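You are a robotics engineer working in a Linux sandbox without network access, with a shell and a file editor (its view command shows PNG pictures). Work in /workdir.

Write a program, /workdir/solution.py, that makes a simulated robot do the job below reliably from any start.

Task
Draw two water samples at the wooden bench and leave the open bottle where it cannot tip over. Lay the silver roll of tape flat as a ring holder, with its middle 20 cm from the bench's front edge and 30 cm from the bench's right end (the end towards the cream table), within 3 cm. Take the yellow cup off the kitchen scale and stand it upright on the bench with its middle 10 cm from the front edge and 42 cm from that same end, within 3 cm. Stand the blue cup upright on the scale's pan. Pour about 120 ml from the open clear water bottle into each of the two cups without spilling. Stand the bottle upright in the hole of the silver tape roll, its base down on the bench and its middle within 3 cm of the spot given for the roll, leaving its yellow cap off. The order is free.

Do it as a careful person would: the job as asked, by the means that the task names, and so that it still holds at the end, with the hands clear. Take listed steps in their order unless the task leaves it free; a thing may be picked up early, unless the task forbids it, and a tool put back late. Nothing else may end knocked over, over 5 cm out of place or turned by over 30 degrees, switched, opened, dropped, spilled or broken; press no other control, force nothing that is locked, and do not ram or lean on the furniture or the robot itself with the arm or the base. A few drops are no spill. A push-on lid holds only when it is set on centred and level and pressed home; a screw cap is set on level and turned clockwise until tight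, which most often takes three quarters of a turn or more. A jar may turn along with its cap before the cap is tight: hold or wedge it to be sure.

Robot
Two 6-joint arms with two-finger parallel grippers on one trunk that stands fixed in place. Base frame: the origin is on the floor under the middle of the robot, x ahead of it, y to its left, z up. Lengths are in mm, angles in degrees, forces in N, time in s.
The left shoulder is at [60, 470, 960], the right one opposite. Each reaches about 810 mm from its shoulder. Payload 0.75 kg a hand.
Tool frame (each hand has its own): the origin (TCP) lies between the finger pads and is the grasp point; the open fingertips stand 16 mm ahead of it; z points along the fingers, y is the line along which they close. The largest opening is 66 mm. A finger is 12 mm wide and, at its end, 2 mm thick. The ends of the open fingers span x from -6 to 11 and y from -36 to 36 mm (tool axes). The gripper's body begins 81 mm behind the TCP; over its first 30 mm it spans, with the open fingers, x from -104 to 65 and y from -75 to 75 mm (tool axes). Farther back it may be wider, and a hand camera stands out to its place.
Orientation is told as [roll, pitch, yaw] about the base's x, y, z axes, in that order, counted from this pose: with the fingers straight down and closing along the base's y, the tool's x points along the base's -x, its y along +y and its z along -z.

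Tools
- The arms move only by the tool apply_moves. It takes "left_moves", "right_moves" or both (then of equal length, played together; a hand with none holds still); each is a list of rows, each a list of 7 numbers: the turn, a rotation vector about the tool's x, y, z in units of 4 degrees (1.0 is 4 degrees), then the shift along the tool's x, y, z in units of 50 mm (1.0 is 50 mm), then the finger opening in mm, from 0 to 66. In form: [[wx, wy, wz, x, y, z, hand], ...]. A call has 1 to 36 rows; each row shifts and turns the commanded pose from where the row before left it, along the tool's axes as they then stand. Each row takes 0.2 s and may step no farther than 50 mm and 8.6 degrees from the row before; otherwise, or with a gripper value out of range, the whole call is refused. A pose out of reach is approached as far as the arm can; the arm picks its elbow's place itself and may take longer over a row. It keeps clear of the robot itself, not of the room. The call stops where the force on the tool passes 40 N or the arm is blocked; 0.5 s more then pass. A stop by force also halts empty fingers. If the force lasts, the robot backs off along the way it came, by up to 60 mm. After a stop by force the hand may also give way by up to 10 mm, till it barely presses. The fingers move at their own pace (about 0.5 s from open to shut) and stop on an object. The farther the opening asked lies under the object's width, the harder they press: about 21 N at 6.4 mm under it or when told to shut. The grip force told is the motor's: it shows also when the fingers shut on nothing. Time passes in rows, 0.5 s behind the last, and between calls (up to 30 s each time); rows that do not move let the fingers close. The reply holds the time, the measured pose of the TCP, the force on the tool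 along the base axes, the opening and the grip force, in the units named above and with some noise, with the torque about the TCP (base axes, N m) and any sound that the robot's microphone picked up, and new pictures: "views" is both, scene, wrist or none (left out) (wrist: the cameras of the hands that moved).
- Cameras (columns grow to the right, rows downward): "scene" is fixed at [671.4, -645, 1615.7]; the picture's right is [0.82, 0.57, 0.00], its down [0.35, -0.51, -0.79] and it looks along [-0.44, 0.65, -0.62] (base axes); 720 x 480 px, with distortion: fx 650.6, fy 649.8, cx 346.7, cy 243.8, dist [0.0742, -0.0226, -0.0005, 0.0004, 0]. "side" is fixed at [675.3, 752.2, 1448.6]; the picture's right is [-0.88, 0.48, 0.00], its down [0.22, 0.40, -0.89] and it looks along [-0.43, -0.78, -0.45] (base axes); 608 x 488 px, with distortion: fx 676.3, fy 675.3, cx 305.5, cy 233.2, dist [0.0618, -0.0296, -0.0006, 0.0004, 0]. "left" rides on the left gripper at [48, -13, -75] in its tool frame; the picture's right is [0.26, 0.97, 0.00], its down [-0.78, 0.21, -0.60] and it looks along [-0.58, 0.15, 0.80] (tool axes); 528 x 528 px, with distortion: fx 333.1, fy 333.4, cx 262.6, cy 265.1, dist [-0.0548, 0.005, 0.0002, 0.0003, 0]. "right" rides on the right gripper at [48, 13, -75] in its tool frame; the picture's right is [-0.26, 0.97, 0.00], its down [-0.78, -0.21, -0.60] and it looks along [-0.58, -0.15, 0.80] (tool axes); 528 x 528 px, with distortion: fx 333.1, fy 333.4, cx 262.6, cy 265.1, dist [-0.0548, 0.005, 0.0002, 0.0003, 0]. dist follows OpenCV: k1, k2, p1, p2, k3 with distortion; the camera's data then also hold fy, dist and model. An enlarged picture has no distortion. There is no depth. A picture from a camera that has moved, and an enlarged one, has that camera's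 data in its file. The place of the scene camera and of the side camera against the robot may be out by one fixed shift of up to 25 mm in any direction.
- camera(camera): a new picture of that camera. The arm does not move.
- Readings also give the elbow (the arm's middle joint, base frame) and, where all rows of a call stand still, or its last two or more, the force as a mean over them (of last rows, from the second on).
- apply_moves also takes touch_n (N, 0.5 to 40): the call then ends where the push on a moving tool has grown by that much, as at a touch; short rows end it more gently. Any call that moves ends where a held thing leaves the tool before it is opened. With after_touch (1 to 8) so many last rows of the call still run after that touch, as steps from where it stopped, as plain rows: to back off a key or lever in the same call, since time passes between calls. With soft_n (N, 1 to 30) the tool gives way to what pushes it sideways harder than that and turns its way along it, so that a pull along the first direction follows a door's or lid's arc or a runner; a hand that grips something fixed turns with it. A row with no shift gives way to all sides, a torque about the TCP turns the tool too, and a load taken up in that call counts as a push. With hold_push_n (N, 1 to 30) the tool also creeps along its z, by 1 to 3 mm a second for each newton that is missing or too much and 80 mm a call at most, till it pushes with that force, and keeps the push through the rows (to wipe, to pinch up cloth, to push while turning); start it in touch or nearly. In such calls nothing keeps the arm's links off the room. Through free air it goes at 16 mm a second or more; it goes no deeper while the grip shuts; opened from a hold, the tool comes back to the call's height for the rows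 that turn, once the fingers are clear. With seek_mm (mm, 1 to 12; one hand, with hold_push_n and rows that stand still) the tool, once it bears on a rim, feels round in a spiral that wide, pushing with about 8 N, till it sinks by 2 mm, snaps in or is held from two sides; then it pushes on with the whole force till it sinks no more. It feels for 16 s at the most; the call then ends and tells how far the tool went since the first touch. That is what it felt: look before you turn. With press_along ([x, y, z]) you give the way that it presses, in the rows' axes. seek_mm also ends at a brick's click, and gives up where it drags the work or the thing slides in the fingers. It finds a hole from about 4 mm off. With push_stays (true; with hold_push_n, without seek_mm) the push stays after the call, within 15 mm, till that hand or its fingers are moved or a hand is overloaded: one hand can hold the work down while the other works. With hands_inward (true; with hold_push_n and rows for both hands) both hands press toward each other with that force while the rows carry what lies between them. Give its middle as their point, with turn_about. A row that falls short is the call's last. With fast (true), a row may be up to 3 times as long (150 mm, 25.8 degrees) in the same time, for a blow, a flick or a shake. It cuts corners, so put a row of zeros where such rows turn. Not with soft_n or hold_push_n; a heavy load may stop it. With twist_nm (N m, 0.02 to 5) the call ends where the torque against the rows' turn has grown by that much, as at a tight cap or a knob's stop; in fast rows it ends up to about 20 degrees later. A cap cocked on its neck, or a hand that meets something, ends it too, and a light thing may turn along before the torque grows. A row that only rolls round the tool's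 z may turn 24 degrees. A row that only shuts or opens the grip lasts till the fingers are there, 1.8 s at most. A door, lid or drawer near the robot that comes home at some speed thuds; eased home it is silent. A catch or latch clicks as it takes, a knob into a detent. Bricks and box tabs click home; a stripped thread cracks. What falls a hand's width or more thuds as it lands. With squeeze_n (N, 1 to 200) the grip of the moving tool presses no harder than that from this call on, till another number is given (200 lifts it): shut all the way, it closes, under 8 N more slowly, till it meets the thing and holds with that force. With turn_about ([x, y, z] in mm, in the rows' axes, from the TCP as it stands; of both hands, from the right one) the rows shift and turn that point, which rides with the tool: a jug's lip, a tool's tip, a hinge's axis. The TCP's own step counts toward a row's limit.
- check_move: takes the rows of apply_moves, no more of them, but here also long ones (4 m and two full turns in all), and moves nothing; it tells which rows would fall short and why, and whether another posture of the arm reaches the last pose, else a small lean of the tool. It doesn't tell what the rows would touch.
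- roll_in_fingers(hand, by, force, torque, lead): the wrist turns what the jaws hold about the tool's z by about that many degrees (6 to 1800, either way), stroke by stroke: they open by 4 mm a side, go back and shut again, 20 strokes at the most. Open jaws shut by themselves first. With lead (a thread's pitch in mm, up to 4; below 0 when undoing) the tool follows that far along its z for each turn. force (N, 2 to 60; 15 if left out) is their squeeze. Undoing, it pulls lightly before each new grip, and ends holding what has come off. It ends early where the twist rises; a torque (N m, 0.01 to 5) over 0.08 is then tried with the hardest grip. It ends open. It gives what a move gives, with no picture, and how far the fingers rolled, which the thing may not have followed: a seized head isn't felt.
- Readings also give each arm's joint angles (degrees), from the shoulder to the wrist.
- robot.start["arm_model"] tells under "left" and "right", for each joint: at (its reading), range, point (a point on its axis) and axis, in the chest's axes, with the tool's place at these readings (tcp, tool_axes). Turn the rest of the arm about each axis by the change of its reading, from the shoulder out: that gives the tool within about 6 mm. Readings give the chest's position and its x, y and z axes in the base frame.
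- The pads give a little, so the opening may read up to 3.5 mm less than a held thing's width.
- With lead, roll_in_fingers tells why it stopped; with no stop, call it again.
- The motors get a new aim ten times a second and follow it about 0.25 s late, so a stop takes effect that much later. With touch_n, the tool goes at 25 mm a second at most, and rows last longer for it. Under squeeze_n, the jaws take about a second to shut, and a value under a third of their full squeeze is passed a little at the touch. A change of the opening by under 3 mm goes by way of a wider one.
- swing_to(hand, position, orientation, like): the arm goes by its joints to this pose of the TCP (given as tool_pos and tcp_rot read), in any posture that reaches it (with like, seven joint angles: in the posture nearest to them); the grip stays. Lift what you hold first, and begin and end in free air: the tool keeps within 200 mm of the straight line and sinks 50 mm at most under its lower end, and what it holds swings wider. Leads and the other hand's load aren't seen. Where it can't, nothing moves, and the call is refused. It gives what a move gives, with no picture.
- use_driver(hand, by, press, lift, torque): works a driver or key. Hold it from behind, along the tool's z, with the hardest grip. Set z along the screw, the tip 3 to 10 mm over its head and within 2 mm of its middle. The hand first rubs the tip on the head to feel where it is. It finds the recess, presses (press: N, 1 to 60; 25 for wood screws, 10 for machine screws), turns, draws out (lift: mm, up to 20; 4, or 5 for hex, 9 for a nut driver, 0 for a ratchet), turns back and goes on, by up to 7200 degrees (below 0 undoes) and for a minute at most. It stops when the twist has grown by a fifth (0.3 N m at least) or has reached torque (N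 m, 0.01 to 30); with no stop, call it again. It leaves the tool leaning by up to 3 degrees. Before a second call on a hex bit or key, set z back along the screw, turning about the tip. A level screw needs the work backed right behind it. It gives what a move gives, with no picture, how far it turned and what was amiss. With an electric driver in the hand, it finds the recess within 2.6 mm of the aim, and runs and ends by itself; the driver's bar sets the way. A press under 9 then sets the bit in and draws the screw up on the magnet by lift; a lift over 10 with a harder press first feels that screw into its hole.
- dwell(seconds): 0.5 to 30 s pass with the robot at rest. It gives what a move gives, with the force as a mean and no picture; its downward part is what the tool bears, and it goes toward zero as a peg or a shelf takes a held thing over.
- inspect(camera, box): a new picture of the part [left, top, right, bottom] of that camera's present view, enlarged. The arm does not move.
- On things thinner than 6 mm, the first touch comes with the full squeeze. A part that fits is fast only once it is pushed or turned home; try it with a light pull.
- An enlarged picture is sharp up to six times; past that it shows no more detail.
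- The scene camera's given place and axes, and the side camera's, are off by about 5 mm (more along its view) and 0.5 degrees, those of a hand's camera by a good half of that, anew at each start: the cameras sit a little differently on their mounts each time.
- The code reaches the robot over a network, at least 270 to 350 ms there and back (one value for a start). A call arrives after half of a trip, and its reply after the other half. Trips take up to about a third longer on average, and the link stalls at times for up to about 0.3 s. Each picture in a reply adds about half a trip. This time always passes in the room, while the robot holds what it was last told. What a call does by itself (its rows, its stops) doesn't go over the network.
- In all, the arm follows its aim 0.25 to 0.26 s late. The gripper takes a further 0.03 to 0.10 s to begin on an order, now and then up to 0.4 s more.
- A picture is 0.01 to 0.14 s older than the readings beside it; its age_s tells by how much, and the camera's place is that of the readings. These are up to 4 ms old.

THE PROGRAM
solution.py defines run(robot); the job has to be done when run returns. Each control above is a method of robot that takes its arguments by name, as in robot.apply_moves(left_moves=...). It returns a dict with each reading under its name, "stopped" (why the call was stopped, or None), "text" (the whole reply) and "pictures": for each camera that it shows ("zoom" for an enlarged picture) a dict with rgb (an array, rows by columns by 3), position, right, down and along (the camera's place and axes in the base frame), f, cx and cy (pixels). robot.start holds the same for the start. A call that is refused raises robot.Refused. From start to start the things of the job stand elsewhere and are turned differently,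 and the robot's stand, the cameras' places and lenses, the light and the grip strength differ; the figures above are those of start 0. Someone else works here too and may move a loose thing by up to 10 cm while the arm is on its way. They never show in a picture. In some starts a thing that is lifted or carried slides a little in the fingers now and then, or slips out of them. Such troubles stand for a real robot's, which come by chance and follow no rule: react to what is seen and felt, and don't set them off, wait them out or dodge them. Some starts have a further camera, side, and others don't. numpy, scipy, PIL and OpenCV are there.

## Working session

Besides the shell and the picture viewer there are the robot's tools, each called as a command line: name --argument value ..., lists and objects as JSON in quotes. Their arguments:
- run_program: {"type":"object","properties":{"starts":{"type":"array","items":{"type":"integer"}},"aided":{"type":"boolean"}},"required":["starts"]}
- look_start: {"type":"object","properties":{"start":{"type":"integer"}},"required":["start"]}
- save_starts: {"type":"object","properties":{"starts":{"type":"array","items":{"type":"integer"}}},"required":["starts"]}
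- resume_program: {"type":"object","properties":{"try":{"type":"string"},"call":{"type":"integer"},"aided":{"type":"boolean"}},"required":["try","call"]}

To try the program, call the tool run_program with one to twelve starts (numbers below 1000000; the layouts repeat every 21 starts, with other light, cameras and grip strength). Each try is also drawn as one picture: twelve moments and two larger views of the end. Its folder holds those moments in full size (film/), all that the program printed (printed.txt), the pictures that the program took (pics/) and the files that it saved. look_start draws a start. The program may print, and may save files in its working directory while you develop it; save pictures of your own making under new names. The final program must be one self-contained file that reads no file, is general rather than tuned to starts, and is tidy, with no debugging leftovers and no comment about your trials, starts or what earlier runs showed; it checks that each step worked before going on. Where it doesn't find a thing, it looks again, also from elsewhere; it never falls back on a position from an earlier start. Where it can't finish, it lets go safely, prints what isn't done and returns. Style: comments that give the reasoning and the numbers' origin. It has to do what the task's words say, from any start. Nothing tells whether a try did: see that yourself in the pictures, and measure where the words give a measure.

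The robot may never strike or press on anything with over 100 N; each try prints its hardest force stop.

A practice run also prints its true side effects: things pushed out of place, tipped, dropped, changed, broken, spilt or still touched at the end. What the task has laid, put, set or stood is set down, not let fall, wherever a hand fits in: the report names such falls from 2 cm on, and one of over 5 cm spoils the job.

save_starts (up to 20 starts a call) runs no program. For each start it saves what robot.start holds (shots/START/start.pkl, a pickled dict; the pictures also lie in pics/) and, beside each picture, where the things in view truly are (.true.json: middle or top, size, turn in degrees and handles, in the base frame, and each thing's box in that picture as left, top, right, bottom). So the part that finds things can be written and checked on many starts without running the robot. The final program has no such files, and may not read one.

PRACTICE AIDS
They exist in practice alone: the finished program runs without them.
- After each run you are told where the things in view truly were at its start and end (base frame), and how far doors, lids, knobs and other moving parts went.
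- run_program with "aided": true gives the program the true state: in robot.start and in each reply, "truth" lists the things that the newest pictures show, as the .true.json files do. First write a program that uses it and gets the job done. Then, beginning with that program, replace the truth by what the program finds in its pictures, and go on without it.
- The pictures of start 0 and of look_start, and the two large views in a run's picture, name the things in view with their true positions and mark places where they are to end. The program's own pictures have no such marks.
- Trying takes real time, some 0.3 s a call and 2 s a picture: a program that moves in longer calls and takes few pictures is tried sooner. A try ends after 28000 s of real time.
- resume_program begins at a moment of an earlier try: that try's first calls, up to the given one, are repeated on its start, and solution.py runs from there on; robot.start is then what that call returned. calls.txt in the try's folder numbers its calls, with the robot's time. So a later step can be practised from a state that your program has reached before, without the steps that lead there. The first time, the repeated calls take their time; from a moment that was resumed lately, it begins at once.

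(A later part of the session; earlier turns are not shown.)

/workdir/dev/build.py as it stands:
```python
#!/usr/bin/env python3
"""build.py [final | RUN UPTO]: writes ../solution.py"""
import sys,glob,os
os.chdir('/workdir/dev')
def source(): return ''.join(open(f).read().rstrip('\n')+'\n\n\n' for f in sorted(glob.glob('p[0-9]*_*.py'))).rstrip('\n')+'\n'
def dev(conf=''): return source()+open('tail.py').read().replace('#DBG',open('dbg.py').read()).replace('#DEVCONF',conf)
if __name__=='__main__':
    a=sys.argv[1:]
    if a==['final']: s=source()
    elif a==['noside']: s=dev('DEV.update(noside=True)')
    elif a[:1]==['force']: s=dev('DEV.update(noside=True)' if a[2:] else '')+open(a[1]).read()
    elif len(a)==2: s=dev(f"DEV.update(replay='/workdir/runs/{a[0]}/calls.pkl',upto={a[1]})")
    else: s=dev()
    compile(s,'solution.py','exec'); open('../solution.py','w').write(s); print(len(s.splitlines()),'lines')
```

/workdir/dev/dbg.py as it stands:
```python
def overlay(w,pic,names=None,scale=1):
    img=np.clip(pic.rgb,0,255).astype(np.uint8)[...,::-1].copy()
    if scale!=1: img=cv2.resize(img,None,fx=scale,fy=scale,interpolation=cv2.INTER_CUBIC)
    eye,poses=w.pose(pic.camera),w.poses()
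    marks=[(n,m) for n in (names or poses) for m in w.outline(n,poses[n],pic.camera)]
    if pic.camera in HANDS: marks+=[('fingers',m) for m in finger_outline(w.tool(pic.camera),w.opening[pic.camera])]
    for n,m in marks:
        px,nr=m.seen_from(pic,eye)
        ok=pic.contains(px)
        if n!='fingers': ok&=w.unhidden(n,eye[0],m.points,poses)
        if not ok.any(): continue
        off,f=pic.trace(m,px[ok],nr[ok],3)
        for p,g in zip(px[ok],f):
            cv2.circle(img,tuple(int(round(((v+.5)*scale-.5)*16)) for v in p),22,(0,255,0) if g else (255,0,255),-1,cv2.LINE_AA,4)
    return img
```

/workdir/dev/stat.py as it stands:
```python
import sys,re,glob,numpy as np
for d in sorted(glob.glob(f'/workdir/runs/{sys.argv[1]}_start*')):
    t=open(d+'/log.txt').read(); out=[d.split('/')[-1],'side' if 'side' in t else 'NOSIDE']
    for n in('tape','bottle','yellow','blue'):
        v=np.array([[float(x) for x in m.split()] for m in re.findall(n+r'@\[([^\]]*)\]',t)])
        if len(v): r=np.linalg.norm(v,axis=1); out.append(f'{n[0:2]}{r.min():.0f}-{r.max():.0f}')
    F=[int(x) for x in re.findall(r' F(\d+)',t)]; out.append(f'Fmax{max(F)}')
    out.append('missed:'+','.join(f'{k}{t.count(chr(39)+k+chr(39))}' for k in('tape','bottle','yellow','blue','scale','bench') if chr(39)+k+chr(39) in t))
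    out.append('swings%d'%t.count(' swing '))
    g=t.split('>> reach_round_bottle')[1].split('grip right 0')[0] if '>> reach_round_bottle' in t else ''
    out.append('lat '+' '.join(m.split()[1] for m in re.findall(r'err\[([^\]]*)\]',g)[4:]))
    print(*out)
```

run_program --starts '[512,513,514,515,516,517,518,519,520,521,522,527]'

```text
start 512: the program ran to its end; ended at 471 s after 268 calls; force stops 0; side effects: none; picture: runs/033_start512/film.png
truly, at the start (base frame, mm): duct tape middle [304.0, -152.0, 924.0], turned -99.0 degrees; plastic cup middle [448.0, 120.0, 968.0], turned -90.0 degrees; plastic cup middle [284.0, 110.0, 950.0], turned 97.0 degrees; kitchen scale pan top [468.0, 120.0, 918.0], turned -90.0 degrees; full water bottle middle [510.0, -24.0, 1006.0], turned 44.0 degrees; force gauge power button middle [313.0, 441.0, 942.0], slid to -0.0 (shut 0.0, open 2.0); force gauge anvil middle [406.0, 423.0, 961.0], slid to -0.0 (shut 0.0, open 12.0); force gauge zero button middle [317.0, 391.0, 942.0], slid to -0.0 (shut 0.0, open 2.0); force gauge middle [370.0, 420.0, 924.0], turned -86.0 degrees; rechargeable cell middle [371.0, 245.0, 905.0], turned -86.0 degrees; rechargeable cell middle [416.0, 245.0, 905.0], turned -97.0 degrees; bolt middle [540.0, 360.0, 909.0], turned -80.0 degrees; lid middle [300.0, 200.0, 906.0], turned -90.0 degrees; microfibre cloth middle [391.0, 749.0, 903.0]; bolt middle [585.0, 340.0, 909.0], turned 20.0 degrees; sponge middle [620.0, 459.0, 916.0]
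truly, at the end (base frame, mm): duct tape middle [450.0, -149.0, 924.0], turned -108.0 degrees; plastic cup middle [352.0, -31.0, 950.0], turned -104.0 degrees; plastic cup middle [469.0, 120.0, 968.0], turned 114.0 degrees; kitchen scale pan top [468.0, 120.0, 918.0], turned -90.0 degrees; full water bottle middle [450.0, -149.0, 1006.0], turned 55.0 degrees; force gauge middle [370.0, 420.0, 924.0], turned -86.0 degrees; rechargeable cell middle [371.0, 245.0, 905.0], turned -86.0 degrees; rechargeable cell middle [416.0, 245.0, 905.0], turned -97.0 degrees; lid middle [300.0, 200.0, 906.0], turned -90.0 degrees
truly, parts that move: force gauge power button slides from 0 (shut) to 2 (open) mm: -0 at the start, -0 to -0 on the way, -0 at the end; force gauge anvil slides from 0 (shut) to 12 (open) mm: -0 at the start, -0 to -0 on the way, -0 at the end; force gauge zero button slides from 0 (shut) to 2 (open) mm: -0 at the start, -0 to -0 on the way, -0 at the end; kitchen scale tare button slides from 0 (shut) to 2 (open) mm: -0 at the start, -0 to -0 on the way, -0 at the end; right side bench drawer slides from 0 (shut) to 415 (open) mm: 0 at the start, 0 to 0 on the way, 0 at the end; spray bottle trigger turns from 0 (shut) to 20 (open) degrees: -0 at the start, -0 to -0 on the way, -0 at the end; cell charger back contact spring slides from 0 (shut) to 5 (open) mm: -0 at the start, -0 to -0 on the way, -0 at the end; cell charger front contact spring slides from 0 (shut) to 5 (open) mm: -0 at the start, -0 to -0 on the way, -0 at the end
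The yellow cup holds 121 ml.
The blue cup holds 116 ml.
The job is done.

start 513: the program ran to its end; ended at 473 s after 271 calls; force stops 0; side effects: none; picture: runs/033_start513/film.png
truly, at the start (base frame, mm): duct tape middle [312.0, -223.0, 924.0], turned -88.0 degrees; side bench top top [573.0, 250.0, 900.0], turned -90.0 degrees; plastic cup middle [448.0, 70.0, 968.0], turned -90.0 degrees; plastic cup middle [290.0, 40.0, 950.0], turned -90.0 degrees; kitchen scale pan top [468.0, 70.0, 918.0], turned -90.0 degrees; full water bottle middle [510.0, -78.0, 1006.0], turned -151.0 degrees; force gauge power button middle [313.0, 391.0, 942.0], slid to -0.0 (shut 0.0, open 2.0); force gauge anvil middle [406.0, 373.0, 961.0], slid to -0.0 (shut 0.0, open 12.0); force gauge zero button middle [317.0, 341.0, 942.0], slid to -0.0 (shut 0.0, open 2.0); force gauge middle [370.0, 370.0, 924.0], turned -86.0 degrees; microfibre cloth middle [391.0, 699.0, 903.0]; bolt middle [540.0, 310.0, 909.0], turned -80.0 degrees; rechargeable cell middle [371.0, 195.0, 905.0], turned -86.0 degrees; rechargeable cell middle [416.0, 195.0, 905.0], turned -97.0 degrees; lid middle [300.0, 150.0, 906.0], turned -90.0 degrees; sponge middle [620.0, 409.0, 916.0]
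truly, at the end (base frame, mm): duct tape middle [451.0, -199.0, 924.0], turned -98.0 degrees; side bench top top [573.0, 250.0, 900.0], turned -90.0 degrees; plastic cup middle [351.0, -81.0, 950.0], turned -102.0 degrees; plastic cup middle [470.0, 71.0, 968.0], turned -67.0 degrees; kitchen scale pan top [468.0, 70.0, 918.0], turned -90.0 degrees; full water bottle middle [449.0, -197.0, 1006.0], turned -131.0 degrees; force gauge anvil middle [406.0, 373.0, 961.0], slid to -0.0 (shut 0.0, open 12.0); force gauge zero button middle [317.0, 341.0, 942.0], slid to -0.0 (shut 0.0, open 2.0); force gauge middle [370.0, 370.0, 924.0], turned -86.0 degrees; bolt middle [540.0, 310.0, 909.0], turned -80.0 degrees; rechargeable cell middle [371.0, 195.0, 905.0], turned -86.0 degrees; rechargeable cell middle [416.0, 195.0, 905.0], turned -97.0 degrees; lid middle [300.0, 150.0, 906.0], turned -90.0 degrees; sponge middle [620.0, 409.0, 916.0]; nut middle [540.0, 245.0, 904.0], turned -30.0 degrees; bolt middle [585.0, 290.0, 909.0], turned 20.0 degrees
truly, parts that move: force gauge power button slides from 0 (shut) to 2 (open) mm: -0 at the start, -0 to -0 on the way, -0 at the end; force gauge anvil slides from 0 (shut) to 12 (open) mm: -0 at the start, -0 to -0 on the way, -0 at the end; force gauge zero button slides from 0 (shut) to 2 (open) mm: -0 at the start, -0 to -0 on the way, -0 at the end; kitchen scale tare button slides from 0 (shut) to 2 (open) mm: -0 at the start, -0 to -0 on the way, -0 at the end; right side bench drawer slides from 0 (shut) to 415 (open) mm: 0 at the start, 0 to 0 on the way, 0 at the end; cell charger back contact spring slides from 0 (shut) to 5 (open) mm: -0 at the start, -0 to -0 on the way, -0 at the end; cell charger front contact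 spring slides from 0 (shut) to 5 (open) mm: -0 at the start, -0 to -0 on the way, -0 at the end; spray bottle trigger turns from 0 (shut) to 20 (open) degrees: -0 at the start, -0 to -0 on the way, -0 at the end
The yellow cup holds 115 ml.
The blue cup holds 117 ml.
The job is done.

start 514: the program ran to its end; ended at 455 s after 268 calls; force stops 0; side effects: none; picture: runs/033_start514/film.png
truly, at the start (base frame, mm): duct tape middle [370.0, -160.0, 924.0], turned -90.0 degrees; side bench top top [623.0, 300.0, 900.0], turned -90.0 degrees; plastic cup middle [498.0, 120.0, 968.0], turned -90.0 degrees; plastic cup middle [340.0, 90.0, 950.0], turned -90.0 degrees; kitchen scale pan top [518.0, 120.0, 918.0], turned -90.0 degrees; full water bottle middle [501.0, -44.0, 1006.0], turned -81.0 degrees; force gauge power button middle [363.0, 441.0, 942.0], slid to -0.0 (shut 0.0, open 2.0); force gauge zero button middle [367.0, 391.0, 942.0], slid to -0.0 (shut 0.0, open 2.0); force gauge anvil middle [456.0, 423.0, 961.0], slid to -0.0 (shut 0.0, open 12.0); force gauge middle [420.0, 420.0, 924.0], turned -86.0 degrees; rechargeable cell middle [421.0, 245.0, 905.0], turned -86.0 degrees; lid middle [350.0, 200.0, 906.0], turned -90.0 degrees; bolt middle [590.0, 360.0, 909.0], turned -80.0 degrees; microfibre cloth middle [441.0, 749.0, 903.0]; nut middle [590.0, 295.0, 904.0], turned -30.0 degrees; bolt middle [635.0, 340.0, 909.0], turned 20.0 degrees
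truly, at the end (base frame, mm): duct tape middle [499.0, -149.0, 924.0], turned -98.0 degrees; plastic cup middle [402.0, -30.0, 950.0], turned -99.0 degrees; plastic cup middle [518.0, 119.0, 968.0], turned -65.0 degrees; kitchen scale pan top [518.0, 120.0, 918.0], turned -90.0 degrees; full water bottle middle [498.0, -148.0, 1006.0], turned -89.0 degrees; force gauge power button middle [363.0, 441.0, 942.0], slid to -0.0 (shut 0.0, open 2.0); force gauge zero button middle [367.0, 391.0, 942.0], slid to -0.0 (shut 0.0, open 2.0); force gauge anvil middle [456.0, 423.0, 961.0], slid to -0.0 (shut 0.0, open 12.0); force gauge middle [420.0, 420.0, 924.0], turned -86.0 degrees; rechargeable cell middle [421.0, 245.0, 905.0], turned -86.0 degrees; lid middle [350.0, 200.0, 906.0], turned -90.0 degrees; bolt middle [590.0, 360.0, 909.0], turned -80.0 degrees; microfibre cloth middle [441.0, 749.0, 903.0]; nut middle [590.0, 295.0, 904.0], turned -30.0 degrees; sponge middle [670.0, 459.0, 916.0]
truly, parts that move: force gauge power button slides from 0 (shut) to 2 (open) mm: -0 at the start, -0 to -0 on the way, -0 at the end; force gauge zero button slides from 0 (shut) to 2 (open) mm: -0 at the start, -0 to -0 on the way, -0 at the end; force gauge anvil slides from 0 (shut) to 12 (open) mm: -0 at the start, -0 to -0 on the way, -0 at the end; kitchen scale tare button slides from 0 (shut) to 2 (open) mm: -0 at the start, -0 to -0 on the way, -0 at the end; right side bench drawer slides from 0 (shut) to 415 (open) mm: 0 at the start, 0 to 0 on the way, 0 at the end; spray bottle trigger turns from 0 (shut) to 20 (open) degrees: -0 at the start, -0 to -0 on the way, -0 at the end; cell charger front contact spring slides from 0 (shut) to 5 (open) mm: -0 at the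 start, -0 to -0 on the way, -0 at the end; cell charger back contact spring slides from 0 (shut) to 5 (open) mm: -0 at the start, -0 to -0 on the way, -0 at the end
The yellow cup holds 116 ml.
The blue cup holds 122 ml.
The job is done.

start 515: the program ran to its end; ended at 443 s after 265 calls; force stops 0; side effects: none; picture: runs/033_start515/film.png
truly, at the start (base frame, mm): duct tape middle [399.0, -196.0, 924.0], turned -10.0 degrees; plastic cup middle [498.0, 70.0, 968.0], turned -90.0 degrees; plastic cup middle [328.0, 47.0, 950.0], turned -92.0 degrees; kitchen scale pan top [518.0, 70.0, 918.0], turned -90.0 degrees; full water bottle middle [544.0, -72.0, 1006.0], turned 81.0 degrees; force gauge power button middle [363.0, 391.0, 942.0], slid to -0.0 (shut 0.0, open 2.0); force gauge zero button middle [367.0, 341.0, 942.0], slid to -0.0 (shut 0.0, open 2.0); force gauge anvil middle [456.0, 373.0, 961.0], slid to -0.0 (shut 0.0, open 12.0); force gauge middle [420.0, 370.0, 924.0], turned -86.0 degrees; microfibre cloth middle [441.0, 699.0, 903.0]; rechargeable cell middle [421.0, 195.0, 905.0], turned -86.0 degrees; lid middle [350.0, 150.0, 906.0], turned -90.0 degrees; rechargeable cell middle [466.0, 195.0, 905.0], turned -97.0 degrees; bolt middle [590.0, 310.0, 909.0], turned -80.0 degrees; sponge middle [670.0, 409.0, 916.0]
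truly, at the end (base frame, mm): duct tape middle [499.0, -201.0, 924.0], turned -14.0 degrees; plastic cup middle [397.0, -83.0, 950.0], turned -90.0 degrees; plastic cup middle [520.0, 69.0, 968.0], turned -68.0 degrees; kitchen scale pan top [518.0, 70.0, 918.0], turned -90.0 degrees; full water bottle middle [501.0, -202.0, 1006.0], turned 85.0 degrees; force gauge power button middle [363.0, 391.0, 942.0], slid to -0.0 (shut 0.0, open 2.0); force gauge zero button middle [367.0, 341.0, 942.0], slid to -0.0 (shut 0.0, open 2.0); force gauge anvil middle [456.0, 373.0, 961.0], slid to -0.0 (shut 0.0, open 12.0); force gauge middle [420.0, 370.0, 924.0], turned -86.0 degrees; microfibre cloth middle [441.0, 699.0, 903.0]; rechargeable cell middle [421.0, 195.0, 905.0], turned -86.0 degrees; rechargeable cell middle [466.0, 195.0, 905.0], turned -97.0 degrees; lid middle [350.0, 150.0, 906.0], turned -90.0 degrees
truly, parts that move: force gauge power button slides from 0 (shut) to 2 (open) mm: -0 at the start, -0 to -0 on the way, -0 at the end; force gauge zero button slides from 0 (shut) to 2 (open) mm: -0 at the start, -0 to -0 on the way, -0 at the end; force gauge anvil slides from 0 (shut) to 12 (open) mm: -0 at the start, -0 to -0 on the way, -0 at the end; kitchen scale tare button slides from 0 (shut) to 2 (open) mm: -0 at the start, -0 to -0 on the way, -0 at the end; cell charger front contact spring slides from 0 (shut) to 5 (open) mm: -0 at the start, -0 to -0 on the way, -0 at the end; cell charger back contact spring slides from 0 (shut) to 5 (open) mm: -0 at the start, -0 to -0 on the way, -0 at the end; spray bottle trigger turns from 0 (shut) to 20 (open) degrees: -0 at the start, -0 to -0 on the way, -0 at the end
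The yellow cup holds 119 ml.
The blue cup holds 119 ml.
The job is done.

start 516: the program ran to its end; ended at 456 s after 265 calls; force stops 0; side effects: none; picture: runs/033_start516/film.png
truly, at the start (base frame, mm): duct tape middle [379.0, -174.0, 924.0], turned -107.0 degrees; side bench top top [573.0, 300.0, 900.0], turned -90.0 degrees; plastic cup middle [448.0, 120.0, 968.0], turned -90.0 degrees; plastic cup middle [290.0, 90.0, 950.0], turned -90.0 degrees; full water bottle middle [514.0, -19.0, 1006.0], turned 160.0 degrees; force gauge power button middle [313.0, 441.0, 942.0], slid to -0.0 (shut 0.0, open 2.0); force gauge anvil middle [406.0, 423.0, 961.0], slid to -0.0 (shut 0.0, open 12.0); force gauge zero button middle [317.0, 391.0, 942.0], slid to -0.0 (shut 0.0, open 2.0); force gauge middle [370.0, 420.0, 924.0], turned -86.0 degrees; rechargeable cell middle [371.0, 245.0, 905.0], turned -86.0 degrees; rechargeable cell middle [416.0, 245.0, 905.0], turned -97.0 degrees; bolt middle [540.0, 360.0, 909.0], turned -80.0 degrees; lid middle [300.0, 200.0, 906.0], turned -90.0 degrees; microfibre cloth middle [391.0, 749.0, 903.0]; nut middle [540.0, 295.0, 904.0], turned -30.0 degrees; bolt middle [585.0, 340.0, 909.0], turned 20.0 degrees
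truly, at the end (base frame, mm): duct tape middle [450.0, -149.0, 924.0], turned -105.0 degrees; side bench top top [573.0, 300.0, 900.0], turned -90.0 degrees; plastic cup middle [351.0, -30.0, 950.0], turned -103.0 degrees; plastic cup middle [470.0, 119.0, 968.0], turned -68.0 degrees; kitchen scale pan top [468.0, 120.0, 918.0], turned -90.0 degrees; full water bottle middle [448.0, -149.0, 1006.0], turned 172.0 degrees; force gauge power button middle [313.0, 441.0, 942.0], slid to -0.0 (shut 0.0, open 2.0); force gauge anvil middle [406.0, 423.0, 961.0], slid to -0.0 (shut 0.0, open 12.0); force gauge zero button middle [317.0, 391.0, 942.0], slid to -0.0 (shut 0.0, open 2.0); force gauge middle [370.0, 420.0, 924.0], turned -86.0 degrees; rechargeable cell middle [371.0, 245.0, 905.0], turned -86.0 degrees; rechargeable cell middle [416.0, 245.0, 905.0], turned -97.0 degrees; bolt middle [540.0, 360.0, 909.0], turned -80.0 degrees; lid middle [300.0, 200.0, 906.0], turned -90.0 degrees; microfibre cloth middle [391.0, 749.0, 903.0]; nut middle [540.0, 295.0, 904.0], turned -30.0 degrees
truly, parts that move: force gauge power button slides from 0 (shut) to 2 (open) mm: -0 at the start, -0 to -0 on the way, -0 at the end; force gauge anvil slides from 0 (shut) to 12 (open) mm: -0 at the start, -0 to -0 on the way, -0 at the end; force gauge zero button slides from 0 (shut) to 2 (open) mm: -0 at the start, -0 to -0 on the way, -0 at the end; kitchen scale tare button slides from 0 (shut) to 2 (open) mm: -0 at the start, -0 to -0 on the way, -0 at the end; spray bottle trigger turns from 0 (shut) to 20 (open) degrees: -0 at the start, -0 to -0 on the way, -0 at the end; cell charger front contact spring slides from 0 (shut) to 5 (open) mm: -0 at the start, -0 to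 -0 on the way, -0 at the end; cell charger back contact spring slides from 0 (shut) to 5 (open) mm: -0 at the start, -0 to -0 on the way, -0 at the end
The yellow cup holds 120 ml.
The blue cup holds 118 ml.
The job is done.

start 517: the program ran to its end; ended at 483 s after 265 calls; force stops 0; side effects: none; picture: runs/033_start517/film.png
truly, at the start (base frame, mm): duct tape middle [330.0, -192.0, 924.0], turned -151.0 degrees; side bench top top [573.0, 250.0, 900.0], turned -90.0 degrees; plastic cup middle [448.0, 70.0, 968.0], turned -90.0 degrees; plastic cup middle [287.0, 30.0, 950.0], turned 4.0 degrees; kitchen scale pan top [468.0, 70.0, 918.0], turned -90.0 degrees; full water bottle middle [501.0, -71.0, 1006.0], turned -82.0 degrees; force gauge power button middle [313.0, 391.0, 942.0], slid to -0.0 (shut 0.0, open 2.0); force gauge anvil middle [406.0, 373.0, 961.0], slid to -0.0 (shut 0.0, open 12.0); force gauge zero button middle [317.0, 341.0, 942.0], slid to -0.0 (shut 0.0, open 2.0); force gauge middle [370.0, 370.0, 924.0], turned -86.0 degrees; microfibre cloth middle [391.0, 699.0, 903.0]; bolt middle [540.0, 310.0, 909.0], turned -80.0 degrees; rechargeable cell middle [371.0, 195.0, 905.0], turned -86.0 degrees; rechargeable cell middle [416.0, 195.0, 905.0], turned -97.0 degrees; lid middle [300.0, 150.0, 906.0], turned -90.0 degrees; sponge middle [620.0, 409.0, 916.0]
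truly, at the end (base frame, mm): duct tape middle [449.0, -200.0, 924.0], turned -160.0 degrees; side bench top top [573.0, 250.0, 900.0], turned -90.0 degrees; plastic cup middle [349.0, -80.0, 950.0], turned -99.0 degrees; plastic cup middle [469.0, 70.0, 968.0], turned 31.0 degrees; kitchen scale pan top [468.0, 70.0, 918.0], turned -90.0 degrees; full water bottle middle [447.0, -199.0, 1006.0], turned -80.0 degrees; force gauge power button middle [313.0, 391.0, 942.0], slid to -0.0 (shut 0.0, open 2.0); force gauge anvil middle [406.0, 373.0, 961.0], slid to -0.0 (shut 0.0, open 12.0); force gauge zero button middle [317.0, 341.0, 942.0], slid to -0.0 (shut 0.0, open 2.0); force gauge middle [370.0, 370.0, 924.0], turned -86.0 degrees; microfibre cloth middle [391.0, 699.0, 903.0]; bolt middle [540.0, 310.0, 909.0], turned -80.0 degrees; rechargeable cell middle [371.0, 195.0, 905.0], turned -86.0 degrees; rechargeable cell middle [416.0, 195.0, 905.0], turned -97.0 degrees; sponge middle [620.0, 409.0, 916.0]; lid middle [300.0, 150.0, 906.0], turned -90.0 degrees
truly, parts that move: force gauge power button slides from 0 (shut) to 2 (open) mm: -0 at the start, -0 to -0 on the way, -0 at the end; force gauge anvil slides from 0 (shut) to 12 (open) mm: -0 at the start, -0 to -0 on the way, -0 at the end; force gauge zero button slides from 0 (shut) to 2 (open) mm: -0 at the start, -0 to -0 on the way, -0 at the end; kitchen scale tare button slides from 0 (shut) to 2 (open) mm: -0 at the start, -0 to -0 on the way, -0 at the end; right side bench drawer slides from 0 (shut) to 415 (open) mm: 0 at the start, 0 to 0 on the way, 0 at the end; cell charger front contact spring slides from 0 (shut) to 5 (open) mm: -0 at the start, -0 to -0 on the way, -0 at the end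; cell charger back contact spring slides from 0 (shut) to 5 (open) mm: -0 at the start, -0 to -0 on the way, -0 at the end; spray bottle trigger turns from 0 (shut) to 20 (open) degrees: -0 at the start, -0 to -0 on the way, -0 at the end
The yellow cup holds 118 ml.
The blue cup holds 116 ml.
The job is done.

start 518: the program ran to its end; ended at 447 s after 265 calls; force stops 0; side effects: none; picture: runs/033_start518/film.png
truly, at the start (base frame, mm): duct tape middle [325.0, -228.0, 924.0], turned 102.0 degrees; side bench top top [573.0, 250.0, 900.0], turned -90.0 degrees; plastic cup middle [448.0, 70.0, 968.0], turned -90.0 degrees; plastic cup middle [279.0, 32.0, 950.0], turned -104.0 degrees; kitchen scale pan top [468.0, 70.0, 918.0], turned -90.0 degrees; full water bottle middle [435.0, -81.0, 1006.0], turned -101.0 degrees; force gauge power button middle [313.0, 391.0, 942.0], slid to -0.0 (shut 0.0, open 2.0); force gauge anvil middle [406.0, 373.0, 961.0], slid to -0.0 (shut 0.0, open 12.0); force gauge zero button middle [317.0, 341.0, 942.0], slid to -0.0 (shut 0.0, open 2.0); force gauge middle [370.0, 370.0, 924.0], turned -86.0 degrees; microfibre cloth middle [391.0, 699.0, 903.0]; bolt middle [540.0, 310.0, 909.0], turned -80.0 degrees; rechargeable cell middle [371.0, 195.0, 905.0], turned -86.0 degrees; rechargeable cell middle [416.0, 195.0, 905.0], turned -97.0 degrees; lid middle [300.0, 150.0, 906.0], turned -90.0 degrees; sponge middle [620.0, 409.0, 916.0]
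truly, at the end (base frame, mm): duct tape middle [450.0, -200.0, 924.0], turned 97.0 degrees; side bench top top [573.0, 250.0, 900.0], turned -90.0 degrees; plastic cup middle [352.0, -79.0, 950.0], turned -98.0 degrees; plastic cup middle [468.0, 69.0, 968.0], turned -78.0 degrees; kitchen scale pan top [468.0, 70.0, 918.0], turned -90.0 degrees; full water bottle middle [449.0, -200.0, 1006.0], turned -114.0 degrees; force gauge power button middle [313.0, 391.0, 942.0], slid to -0.0 (shut 0.0, open 2.0); force gauge anvil middle [406.0, 373.0, 961.0], slid to -0.0 (shut 0.0, open 12.0); force gauge zero button middle [317.0, 341.0, 942.0], slid to -0.0 (shut 0.0, open 2.0); force gauge middle [370.0, 370.0, 924.0], turned -86.0 degrees; microfibre cloth middle [391.0, 699.0, 903.0]; bolt middle [540.0, 310.0, 909.0], turned -80.0 degrees; rechargeable cell middle [371.0, 195.0, 905.0], turned -86.0 degrees; rechargeable cell middle [416.0, 195.0, 905.0], turned -97.0 degrees; sponge middle [620.0, 409.0, 916.0]; lid middle [300.0, 150.0, 906.0], turned -90.0 degrees
truly, parts that move: force gauge power button slides from 0 (shut) to 2 (open) mm: -0 at the start, -0 to -0 on the way, -0 at the end; force gauge anvil slides from 0 (shut) to 12 (open) mm: -0 at the start, -0 to -0 on the way, -0 at the end; force gauge zero button slides from 0 (shut) to 2 (open) mm: -0 at the start, -0 to -0 on the way, -0 at the end; kitchen scale tare button slides from 0 (shut) to 2 (open) mm: -0 at the start, -0 to -0 on the way, -0 at the end; right side bench drawer slides from 0 (shut) to 415 (open) mm: 0 at the start, 0 to 0 on the way, 0 at the end; cell charger front contact spring slides from 0 (shut) to 5 (open) mm: -0 at the start, -0 to -0 on the way, -0 at the end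; cell charger back contact spring slides from 0 (shut) to 5 (open) mm: -0 at the start, -0 to -0 on the way, -0 at the end; spray bottle trigger turns from 0 (shut) to 20 (open) degrees: -0 at the start, -0 to -0 on the way, -0 at the end
The yellow cup holds 119 ml.
The blue cup holds 118 ml.
The job is done.

start 519: the program ran to its end; ended at 444 s after 266 calls; force stops 0; side effects: none; picture: runs/033_start519/film.png
truly, at the start (base frame, mm): duct tape middle [393.0, -145.0, 924.0], turned 164.0 degrees; side bench top top [623.0, 300.0, 900.0], turned -90.0 degrees; plastic cup middle [498.0, 120.0, 968.0], turned -90.0 degrees; plastic cup middle [331.0, 119.0, 950.0], turned -9.0 degrees; kitchen scale pan top [518.0, 120.0, 918.0], turned -90.0 degrees; full water bottle middle [526.0, -24.0, 1006.0], turned 28.0 degrees; force gauge power button middle [363.0, 441.0, 942.0], slid to -0.0 (shut 0.0, open 2.0); force gauge zero button middle [367.0, 391.0, 942.0], slid to -0.0 (shut 0.0, open 2.0); force gauge anvil middle [456.0, 423.0, 961.0], slid to -0.0 (shut 0.0, open 12.0); force gauge middle [420.0, 420.0, 924.0], turned -86.0 degrees; rechargeable cell middle [421.0, 245.0, 905.0], turned -86.0 degrees; lid middle [350.0, 200.0, 906.0], turned -90.0 degrees; rechargeable cell middle [466.0, 245.0, 905.0], turned -97.0 degrees; bolt middle [590.0, 360.0, 909.0], turned -80.0 degrees; microfibre cloth middle [441.0, 749.0, 903.0]; nut middle [590.0, 295.0, 904.0], turned -30.0 degrees
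truly, at the end (base frame, mm): duct tape middle [500.0, -148.0, 924.0], turned 162.0 degrees; side bench top top [623.0, 300.0, 900.0], turned -90.0 degrees; plastic cup middle [401.0, -31.0, 950.0], turned -102.0 degrees; plastic cup middle [517.0, 119.0, 968.0], turned 13.0 degrees; kitchen scale pan top [518.0, 120.0, 918.0], turned -90.0 degrees; full water bottle middle [499.0, -148.0, 1006.0], turned 29.0 degrees; force gauge zero button middle [367.0, 391.0, 942.0], slid to -0.0 (shut 0.0, open 2.0); force gauge middle [420.0, 420.0, 924.0], turned -86.0 degrees; rechargeable cell middle [421.0, 245.0, 905.0], turned -86.0 degrees; lid middle [350.0, 200.0, 906.0], turned -90.0 degrees; rechargeable cell middle [466.0, 245.0, 905.0], turned -97.0 degrees; bolt middle [590.0, 360.0, 909.0], turned -80.0 degrees; nut middle [590.0, 295.0, 904.0], turned -30.0 degrees; bolt middle [635.0, 340.0, 909.0], turned 20.0 degrees
truly, parts that move: force gauge power button slides from 0 (shut) to 2 (open) mm: -0 at the start, -0 to -0 on the way, -0 at the end; force gauge zero button slides from 0 (shut) to 2 (open) mm: -0 at the start, -0 to -0 on the way, -0 at the end; force gauge anvil slides from 0 (shut) to 12 (open) mm: -0 at the start, -0 to -0 on the way, -0 at the end; kitchen scale tare button slides from 0 (shut) to 2 (open) mm: -0 at the start, -0 to -0 on the way, -0 at the end; right side bench drawer slides from 0 (shut) to 415 (open) mm: 0 at the start, 0 to 0 on the way, 0 at the end; cell charger front contact spring slides from 0 (shut) to 5 (open) mm: -0 at the start, -0 to -0 on the way, -0 at the end; cell charger back contact spring slides from 0 (shut) to 5 (open) mm: -0 at the start, -0 to -0 on the way, -0 at the end; spray bottle trigger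 turns from 0 (shut) to 20 (open) degrees: -0 at the start, -0 to -0 on the way, -0 at the end
The yellow cup holds 117 ml.
The blue cup holds 117 ml.
The job is done.

start 520: the program ran to its end; ended at 475 s after 273 calls; force stops 0; side effects: none; picture: runs/033_start520/film.png
truly, at the start (base frame, mm): duct tape middle [346.0, -149.0, 924.0], turned 85.0 degrees; side bench top top [623.0, 300.0, 900.0], turned -90.0 degrees; plastic cup middle [498.0, 120.0, 968.0], turned -90.0 degrees; plastic cup middle [331.0, 119.0, 950.0], turned -78.0 degrees; kitchen scale pan top [518.0, 120.0, 918.0], turned -90.0 degrees; full water bottle middle [507.0, -33.0, 1006.0], turned -139.0 degrees; force gauge power button middle [363.0, 441.0, 942.0], slid to -0.0 (shut 0.0, open 2.0); force gauge zero button middle [367.0, 391.0, 942.0], slid to -0.0 (shut 0.0, open 2.0); force gauge anvil middle [456.0, 423.0, 961.0], slid to -0.0 (shut 0.0, open 12.0); force gauge middle [420.0, 420.0, 924.0], turned -86.0 degrees; rechargeable cell middle [421.0, 245.0, 905.0], turned -86.0 degrees; lid middle [350.0, 200.0, 906.0], turned -90.0 degrees; rechargeable cell middle [466.0, 245.0, 905.0], turned -97.0 degrees; bolt middle [590.0, 360.0, 909.0], turned -80.0 degrees; microfibre cloth middle [441.0, 749.0, 903.0]; nut middle [590.0, 295.0, 904.0], turned -30.0 degrees
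truly, at the end (base frame, mm): duct tape middle [502.0, -148.0, 924.0], turned 80.0 degrees; side bench top top [623.0, 300.0, 900.0], turned -90.0 degrees; plastic cup middle [402.0, -30.0, 950.0], turned -105.0 degrees; plastic cup middle [519.0, 120.0, 968.0], turned -62.0 degrees; kitchen scale pan top [518.0, 120.0, 918.0], turned -90.0 degrees; full water bottle middle [502.0, -146.0, 1006.0], turned -149.0 degrees; force gauge power button middle [363.0, 441.0, 942.0], slid to -0.0 (shut 0.0, open 2.0); force gauge zero button middle [367.0, 391.0, 942.0], slid to -0.0 (shut 0.0, open 2.0); force gauge anvil middle [456.0, 423.0, 961.0], slid to -0.0 (shut 0.0, open 12.0); force gauge middle [420.0, 420.0, 924.0], turned -86.0 degrees; rechargeable cell middle [421.0, 245.0, 905.0], turned -86.0 degrees; lid middle [350.0, 200.0, 906.0], turned -90.0 degrees; rechargeable cell middle [466.0, 245.0, 905.0], turned -97.0 degrees; bolt middle [590.0, 360.0, 909.0], turned -80.0 degrees; microfibre cloth middle [441.0, 749.0, 903.0]; nut middle [590.0, 295.0, 904.0], turned -30.0 degrees
truly, parts that move: force gauge power button slides from 0 (shut) to 2 (open) mm: -0 at the start, -0 to -0 on the way, -0 at the end; force gauge zero button slides from 0 (shut) to 2 (open) mm: -0 at the start, -0 to -0 on the way, -0 at the end; force gauge anvil slides from 0 (shut) to 12 (open) mm: -0 at the start, -0 to -0 on the way, -0 at the end; kitchen scale tare button slides from 0 (shut) to 2 (open) mm: -0 at the start, -0 to -0 on the way, -0 at the end; right side bench drawer slides from 0 (shut) to 415 (open) mm: 0 at the start, 0 to 0 on the way, 0 at the end; spray bottle trigger turns from 0 (shut) to 20 (open) degrees: -0 at the start, -0 to -0 on the way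, -0 at the end; cell charger front contact spring slides from 0 (shut) to 5 (open) mm: -0 at the start, -0 to -0 on the way, -0 at the end; cell charger back contact spring slides from 0 (shut) to 5 (open) mm: -0 at the start, -0 to -0 on the way, -0 at the end
The yellow cup holds 119 ml.
The blue cup holds 120 ml.
The job is done.

start 521: the program ran to its end; ended at 443 s after 265 calls; force stops 0; side effects: none; picture: runs/033_start521/film.png
truly, at the start (base frame, mm): duct tape middle [383.0, -208.0, 924.0], turned -79.0 degrees; side bench top top [623.0, 250.0, 900.0], turned -90.0 degrees; plastic cup middle [498.0, 70.0, 968.0], turned -90.0 degrees; plastic cup middle [335.0, 28.0, 950.0], turned -90.0 degrees; kitchen scale pan top [518.0, 70.0, 918.0], turned -90.0 degrees; full water bottle middle [495.0, -76.0, 1006.0], turned 42.0 degrees; force gauge power button middle [363.0, 391.0, 942.0], slid to -0.0 (shut 0.0, open 2.0); force gauge zero button middle [367.0, 341.0, 942.0], slid to -0.0 (shut 0.0, open 2.0); force gauge anvil middle [456.0, 373.0, 961.0], slid to -0.0 (shut 0.0, open 12.0); force gauge middle [420.0, 370.0, 924.0], turned -86.0 degrees; microfibre cloth middle [441.0, 699.0, 903.0]; rechargeable cell middle [421.0, 195.0, 905.0], turned -86.0 degrees; lid middle [350.0, 150.0, 906.0], turned -90.0 degrees; rechargeable cell middle [466.0, 195.0, 905.0], turned -97.0 degrees; bolt middle [590.0, 310.0, 909.0], turned -80.0 degrees; sponge middle [670.0, 409.0, 916.0]
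truly, at the end (base frame, mm): duct tape middle [500.0, -197.0, 924.0], turned -83.0 degrees; side bench top top [623.0, 250.0, 900.0], turned -90.0 degrees; plastic cup middle [400.0, -74.0, 950.0], turned -106.0 degrees; plastic cup middle [517.0, 70.0, 968.0], turned -68.0 degrees; kitchen scale pan top [518.0, 70.0, 918.0], turned -90.0 degrees; full water bottle middle [500.0, -198.0, 1006.0], turned 34.0 degrees; force gauge power button middle [363.0, 391.0, 942.0], slid to -0.0 (shut 0.0, open 2.0); force gauge zero button middle [367.0, 341.0, 942.0], slid to -0.0 (shut 0.0, open 2.0); force gauge anvil middle [456.0, 373.0, 961.0], slid to -0.0 (shut 0.0, open 12.0); force gauge middle [420.0, 370.0, 924.0], turned -86.0 degrees; microfibre cloth middle [441.0, 699.0, 903.0]; rechargeable cell middle [421.0, 195.0, 905.0], turned -86.0 degrees; rechargeable cell middle [466.0, 195.0, 905.0], turned -97.0 degrees; bolt middle [590.0, 310.0, 909.0], turned -80.0 degrees; lid middle [350.0, 150.0, 906.0], turned -90.0 degrees; sponge middle [670.0, 409.0, 916.0]
truly, parts that move: force gauge power button slides from 0 (shut) to 2 (open) mm: -0 at the start, -0 to -0 on the way, -0 at the end; force gauge zero button slides from 0 (shut) to 2 (open) mm: -0 at the start, -0 to -0 on the way, -0 at the end; force gauge anvil slides from 0 (shut) to 12 (open) mm: -0 at the start, -0 to -0 on the way, -0 at the end; kitchen scale tare button slides from 0 (shut) to 2 (open) mm: -0 at the start, -0 to -0 on the way, -0 at the end; cell charger front contact spring slides from 0 (shut) to 5 (open) mm: -0 at the start, -0 to -0 on the way, -0 at the end; cell charger back contact spring slides from 0 (shut) to 5 (open) mm: -0 at the start, -0 to -0 on the way,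 -0 at the end; spray bottle trigger turns from 0 (shut) to 20 (open) degrees: -0 at the start, -0 to -0 on the way, -0 at the end
The yellow cup holds 119 ml.
The blue cup holds 120 ml.
The job is done.

start 522: the program ran to its end; ended at 464 s after 269 calls; force stops 0; side effects: none; picture: runs/033_start522/film.png
truly, at the start (base frame, mm): duct tape middle [317.0, -179.0, 924.0], turned -107.0 degrees; side bench top top [573.0, 300.0, 900.0], turned -90.0 degrees; plastic cup middle [448.0, 120.0, 968.0], turned -90.0 degrees; plastic cup middle [279.0, 114.0, 950.0], turned -94.0 degrees; kitchen scale pan top [468.0, 120.0, 918.0], turned -90.0 degrees; full water bottle middle [508.0, -26.0, 1006.0], turned -109.0 degrees; force gauge power button middle [313.0, 441.0, 942.0], slid to -0.0 (shut 0.0, open 2.0); force gauge anvil middle [406.0, 423.0, 961.0], slid to -0.0 (shut 0.0, open 12.0); force gauge zero button middle [317.0, 391.0, 942.0], slid to -0.0 (shut 0.0, open 2.0); force gauge middle [370.0, 420.0, 924.0], turned -86.0 degrees; rechargeable cell middle [371.0, 245.0, 905.0], turned -86.0 degrees; rechargeable cell middle [416.0, 245.0, 905.0], turned -97.0 degrees; bolt middle [540.0, 360.0, 909.0], turned -80.0 degrees; lid middle [300.0, 200.0, 906.0], turned -90.0 degrees; nut middle [540.0, 295.0, 904.0], turned -30.0 degrees; microfibre cloth middle [391.0, 749.0, 903.0]
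truly, at the end (base frame, mm): duct tape middle [450.0, -151.0, 924.0], turned -116.0 degrees; side bench top top [573.0, 300.0, 900.0], turned -90.0 degrees; plastic cup middle [352.0, -34.0, 950.0], turned -103.0 degrees; plastic cup middle [469.0, 121.0, 968.0], turned -77.0 degrees; kitchen scale pan top [468.0, 120.0, 918.0], turned -90.0 degrees; full water bottle middle [444.0, -153.0, 1006.0], turned -84.0 degrees; force gauge power button middle [313.0, 441.0, 942.0], slid to -0.0 (shut 0.0, open 2.0); force gauge anvil middle [406.0, 423.0, 961.0], slid to -0.0 (shut 0.0, open 12.0); force gauge zero button middle [317.0, 391.0, 942.0], slid to -0.0 (shut 0.0, open 2.0); force gauge middle [370.0, 420.0, 924.0], turned -86.0 degrees; rechargeable cell middle [371.0, 245.0, 905.0], turned -86.0 degrees; rechargeable cell middle [416.0, 245.0, 905.0], turned -97.0 degrees; bolt middle [540.0, 360.0, 909.0], turned -80.0 degrees; lid middle [300.0, 200.0, 906.0], turned -90.0 degrees; microfibre cloth middle [391.0, 749.0, 903.0]; nut middle [540.0, 295.0, 904.0], turned -30.0 degrees
truly, parts that move: force gauge power button slides from 0 (shut) to 2 (open) mm: -0 at the start, -0 to -0 on the way, -0 at the end; force gauge anvil slides from 0 (shut) to 12 (open) mm: -0 at the start, -0 to -0 on the way, -0 at the end; force gauge zero button slides from 0 (shut) to 2 (open) mm: -0 at the start, -0 to -0 on the way, -0 at the end; kitchen scale tare button slides from 0 (shut) to 2 (open) mm: -0 at the start, -0 to -0 on the way, -0 at the end; right side bench drawer slides from 0 (shut) to 415 (open) mm: 0 at the start, 0 to 0 on the way, 0 at the end; cell charger back contact spring slides from 0 (shut) to 5 (open) mm: -0 at the start, -0 to -0 on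 the way, -0 at the end; cell charger front contact spring slides from 0 (shut) to 5 (open) mm: -0 at the start, -0 to -0 on the way, -0 at the end; spray bottle trigger turns from 0 (shut) to 20 (open) degrees: -0 at the start, -0 to -0 on the way, -0 at the end
The yellow cup holds 124 ml.
The blue cup holds 116 ml.
The job is done.

start 527: the program ran to its end; ended at 455 s after 267 calls; force stops 0; side effects: none; picture: runs/033_start527/film.png
truly, at the start (base frame, mm): duct tape middle [371.0, -276.0, 924.0], turned -105.0 degrees; side bench top top [573.0, 200.0, 900.0], turned -90.0 degrees; plastic cup middle [448.0, 20.0, 968.0], turned -90.0 degrees; plastic cup middle [290.0, -10.0, 950.0], turned -90.0 degrees; kitchen scale pan top [468.0, 20.0, 918.0], turned -90.0 degrees; full water bottle middle [515.0, -131.0, 1006.0], turned 85.0 degrees; force gauge power button middle [313.0, 341.0, 942.0], slid to -0.0 (shut 0.0, open 2.0); force gauge anvil middle [406.0, 323.0, 961.0], slid to -0.0 (shut 0.0, open 12.0); force gauge zero button middle [317.0, 291.0, 942.0], slid to -0.0 (shut 0.0, open 2.0); force gauge middle [370.0, 320.0, 924.0], turned -86.0 degrees; microfibre cloth middle [391.0, 649.0, 903.0]; bolt middle [540.0, 260.0, 909.0], turned -80.0 degrees; left side bench drawer middle [446.0, 529.0, 778.0], slid to 0.0 (shut 0.0, open 415.0); sponge middle [620.0, 359.0, 916.0]; rechargeable cell middle [371.0, 145.0, 905.0], turned -86.0 degrees; rechargeable cell middle [416.0, 145.0, 905.0], turned -97.0 degrees
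truly, at the end (base frame, mm): duct tape middle [451.0, -248.0, 924.0], turned -106.0 degrees; side bench top top [573.0, 200.0, 900.0], turned -90.0 degrees; plastic cup middle [349.0, -129.0, 950.0], turned -111.0 degrees; plastic cup middle [468.0, 17.0, 968.0], turned -67.0 degrees; kitchen scale pan top [468.0, 20.0, 918.0], turned -90.0 degrees; full water bottle middle [451.0, -250.0, 1006.0], turned 94.0 degrees; force gauge power button middle [313.0, 341.0, 942.0], slid to -0.0 (shut 0.0, open 2.0); force gauge anvil middle [406.0, 323.0, 961.0], slid to -0.0 (shut 0.0, open 12.0); force gauge zero button middle [317.0, 291.0, 942.0], slid to -0.0 (shut 0.0, open 2.0); force gauge middle [370.0, 320.0, 924.0], turned -86.0 degrees; microfibre cloth middle [391.0, 649.0, 903.0]; bolt middle [540.0, 260.0, 909.0], turned -80.0 degrees; left side bench drawer middle [446.0, 529.0, 778.0], slid to 0.0 (shut 0.0, open 415.0); rechargeable cell middle [371.0, 145.0, 905.0], turned -86.0 degrees; sponge middle [620.0, 359.0, 916.0]; rechargeable cell middle [416.0, 145.0, 905.0], turned -97.0 degrees
truly, parts that move: force gauge power button slides from 0 (shut) to 2 (open) mm: -0 at the start, -0 to -0 on the way, -0 at the end; force gauge anvil slides from 0 (shut) to 12 (open) mm: -0 at the start, -0 to -0 on the way, -0 at the end; force gauge zero button slides from 0 (shut) to 2 (open) mm: -0 at the start, -0 to -0 on the way, -0 at the end; left side bench drawer slides from 0 (shut) to 415 (open) mm: 0 at the start, 0 to 0 on the way, 0 at the end; kitchen scale tare button slides from 0 (shut) to 2 (open) mm: -0 at the start, -0 to -0 on the way, -0 at the end; right side bench drawer slides from 0 (shut) to 415 (open) mm: 0 at the start, 0 to 0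 on the way, 0 at the end; cell charger front contact spring slides from 0 (shut) to 5 (open) mm: -0 at the start, -0 to -0 on the way, -0 at the end; cell charger back contact spring slides from 0 (shut) to 5 (open) mm: -0 at the start, -0 to -0 on the way, -0 at the end
Going back a step: the roll is not where it was.
The yellow cup holds 124 ml.
The blue cup holds 119 ml.
The job is done.
```

```bash
cd /workdir/dev; grep -c "REALIGNED\|BAD\|MISSED\|UNSEATED" ../runs/033_*/log.txt | tr '\n' ' '; python3 stat.py 033 | cut -c1-120; awk 'length>100' p[0-9]*.py; python3 build.py noside
```

```text
../runs/033_start512/log.txt:2 ../runs/033_start513/log.txt:2 ../runs/033_start514/log.txt:2 ../runs/033_start515/log.txt:2 ../runs/033_start516/log.txt:2 ../runs/033_start517/log.txt:1 ../runs/033_start518/log.txt:2 ../runs/033_start519/log.txt:2 ../runs/033_start520/log.txt:2 ../runs/033_start521/log.txt:2 ../runs/033_start522/log.txt:2 ../runs/033_start527/log.txt:2 033_start512 side ta58-58 bo103-106 ye98-99 bl98-98 Fmax27 missed: swings7 lat -1.1 0.6 -0.7 -0.5 -0.2 0.1 0.6 -0.3 0.4
033_start513 side ta58-59 bo101-106 ye98-98 bl99-100 Fmax30 missed: swings7 lat 1.4 -1.3 -0.6 -0.4 -0.3 -0.
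033_start514 side ta57-57 bo98-104 ye99-100 bl98-99 Fmax29 missed: swings7 lat 0.1 -0.7 1.8 0.6 0.7 0.7 -1.6 1.4 0.4 -0.
033_start515 side ta58-58 bo99-103 ye98-104 bl101-101 Fmax28 missed: swings7 lat -0.4 -0.4 0.7 0.2 0.
033_start516 side ta59-59 bo100-108 ye96-97 bl97-97 Fmax28 missed: swings7 lat 0.1 0.9 -1.4 -0.7 -0.7 -0.6 2. 0.2
033_start517 side ta58-64 bo99-101 ye97-97 bl99-100 Fmax30 missed: swings7 lat -0.4 1.1 -0.8 -0.9 0.6 -1.1 0.2
033_start518 side ta58-58 bo99-104 ye98-100 bl100-101 Fmax30 missed: swings7 lat -0.9 -0.8 0.2 0.2
033_start519 side ta60-60 bo101-103 ye99-99 bl102-102 Fmax30 missed: swings7 lat 0.2 -0.1 0.7 1.6 -0.3 0.2 0.
033_start520 side ta57-57 bo100-104 ye97-99 bl98-98 Fmax35 missed: swings7 lat 0.1 -0.3 1.4
033_start521 side ta59-59 bo99-103 ye95-96 bl97-97 Fmax31 missed: swings7 lat 0.1 -0.1 1.9 1.8 0.6
033_start522 side ta60-61 bo102-106 ye97-98 bl96-97 Fmax27 missed: swings7 lat 0.1 -0.1 -0.1
033_start527 side ta59-59 bo101-105 ye98-98 bl99-99 Fmax28 missed: swings7 lat 0.5 0.2 0.8
2238 lines
```

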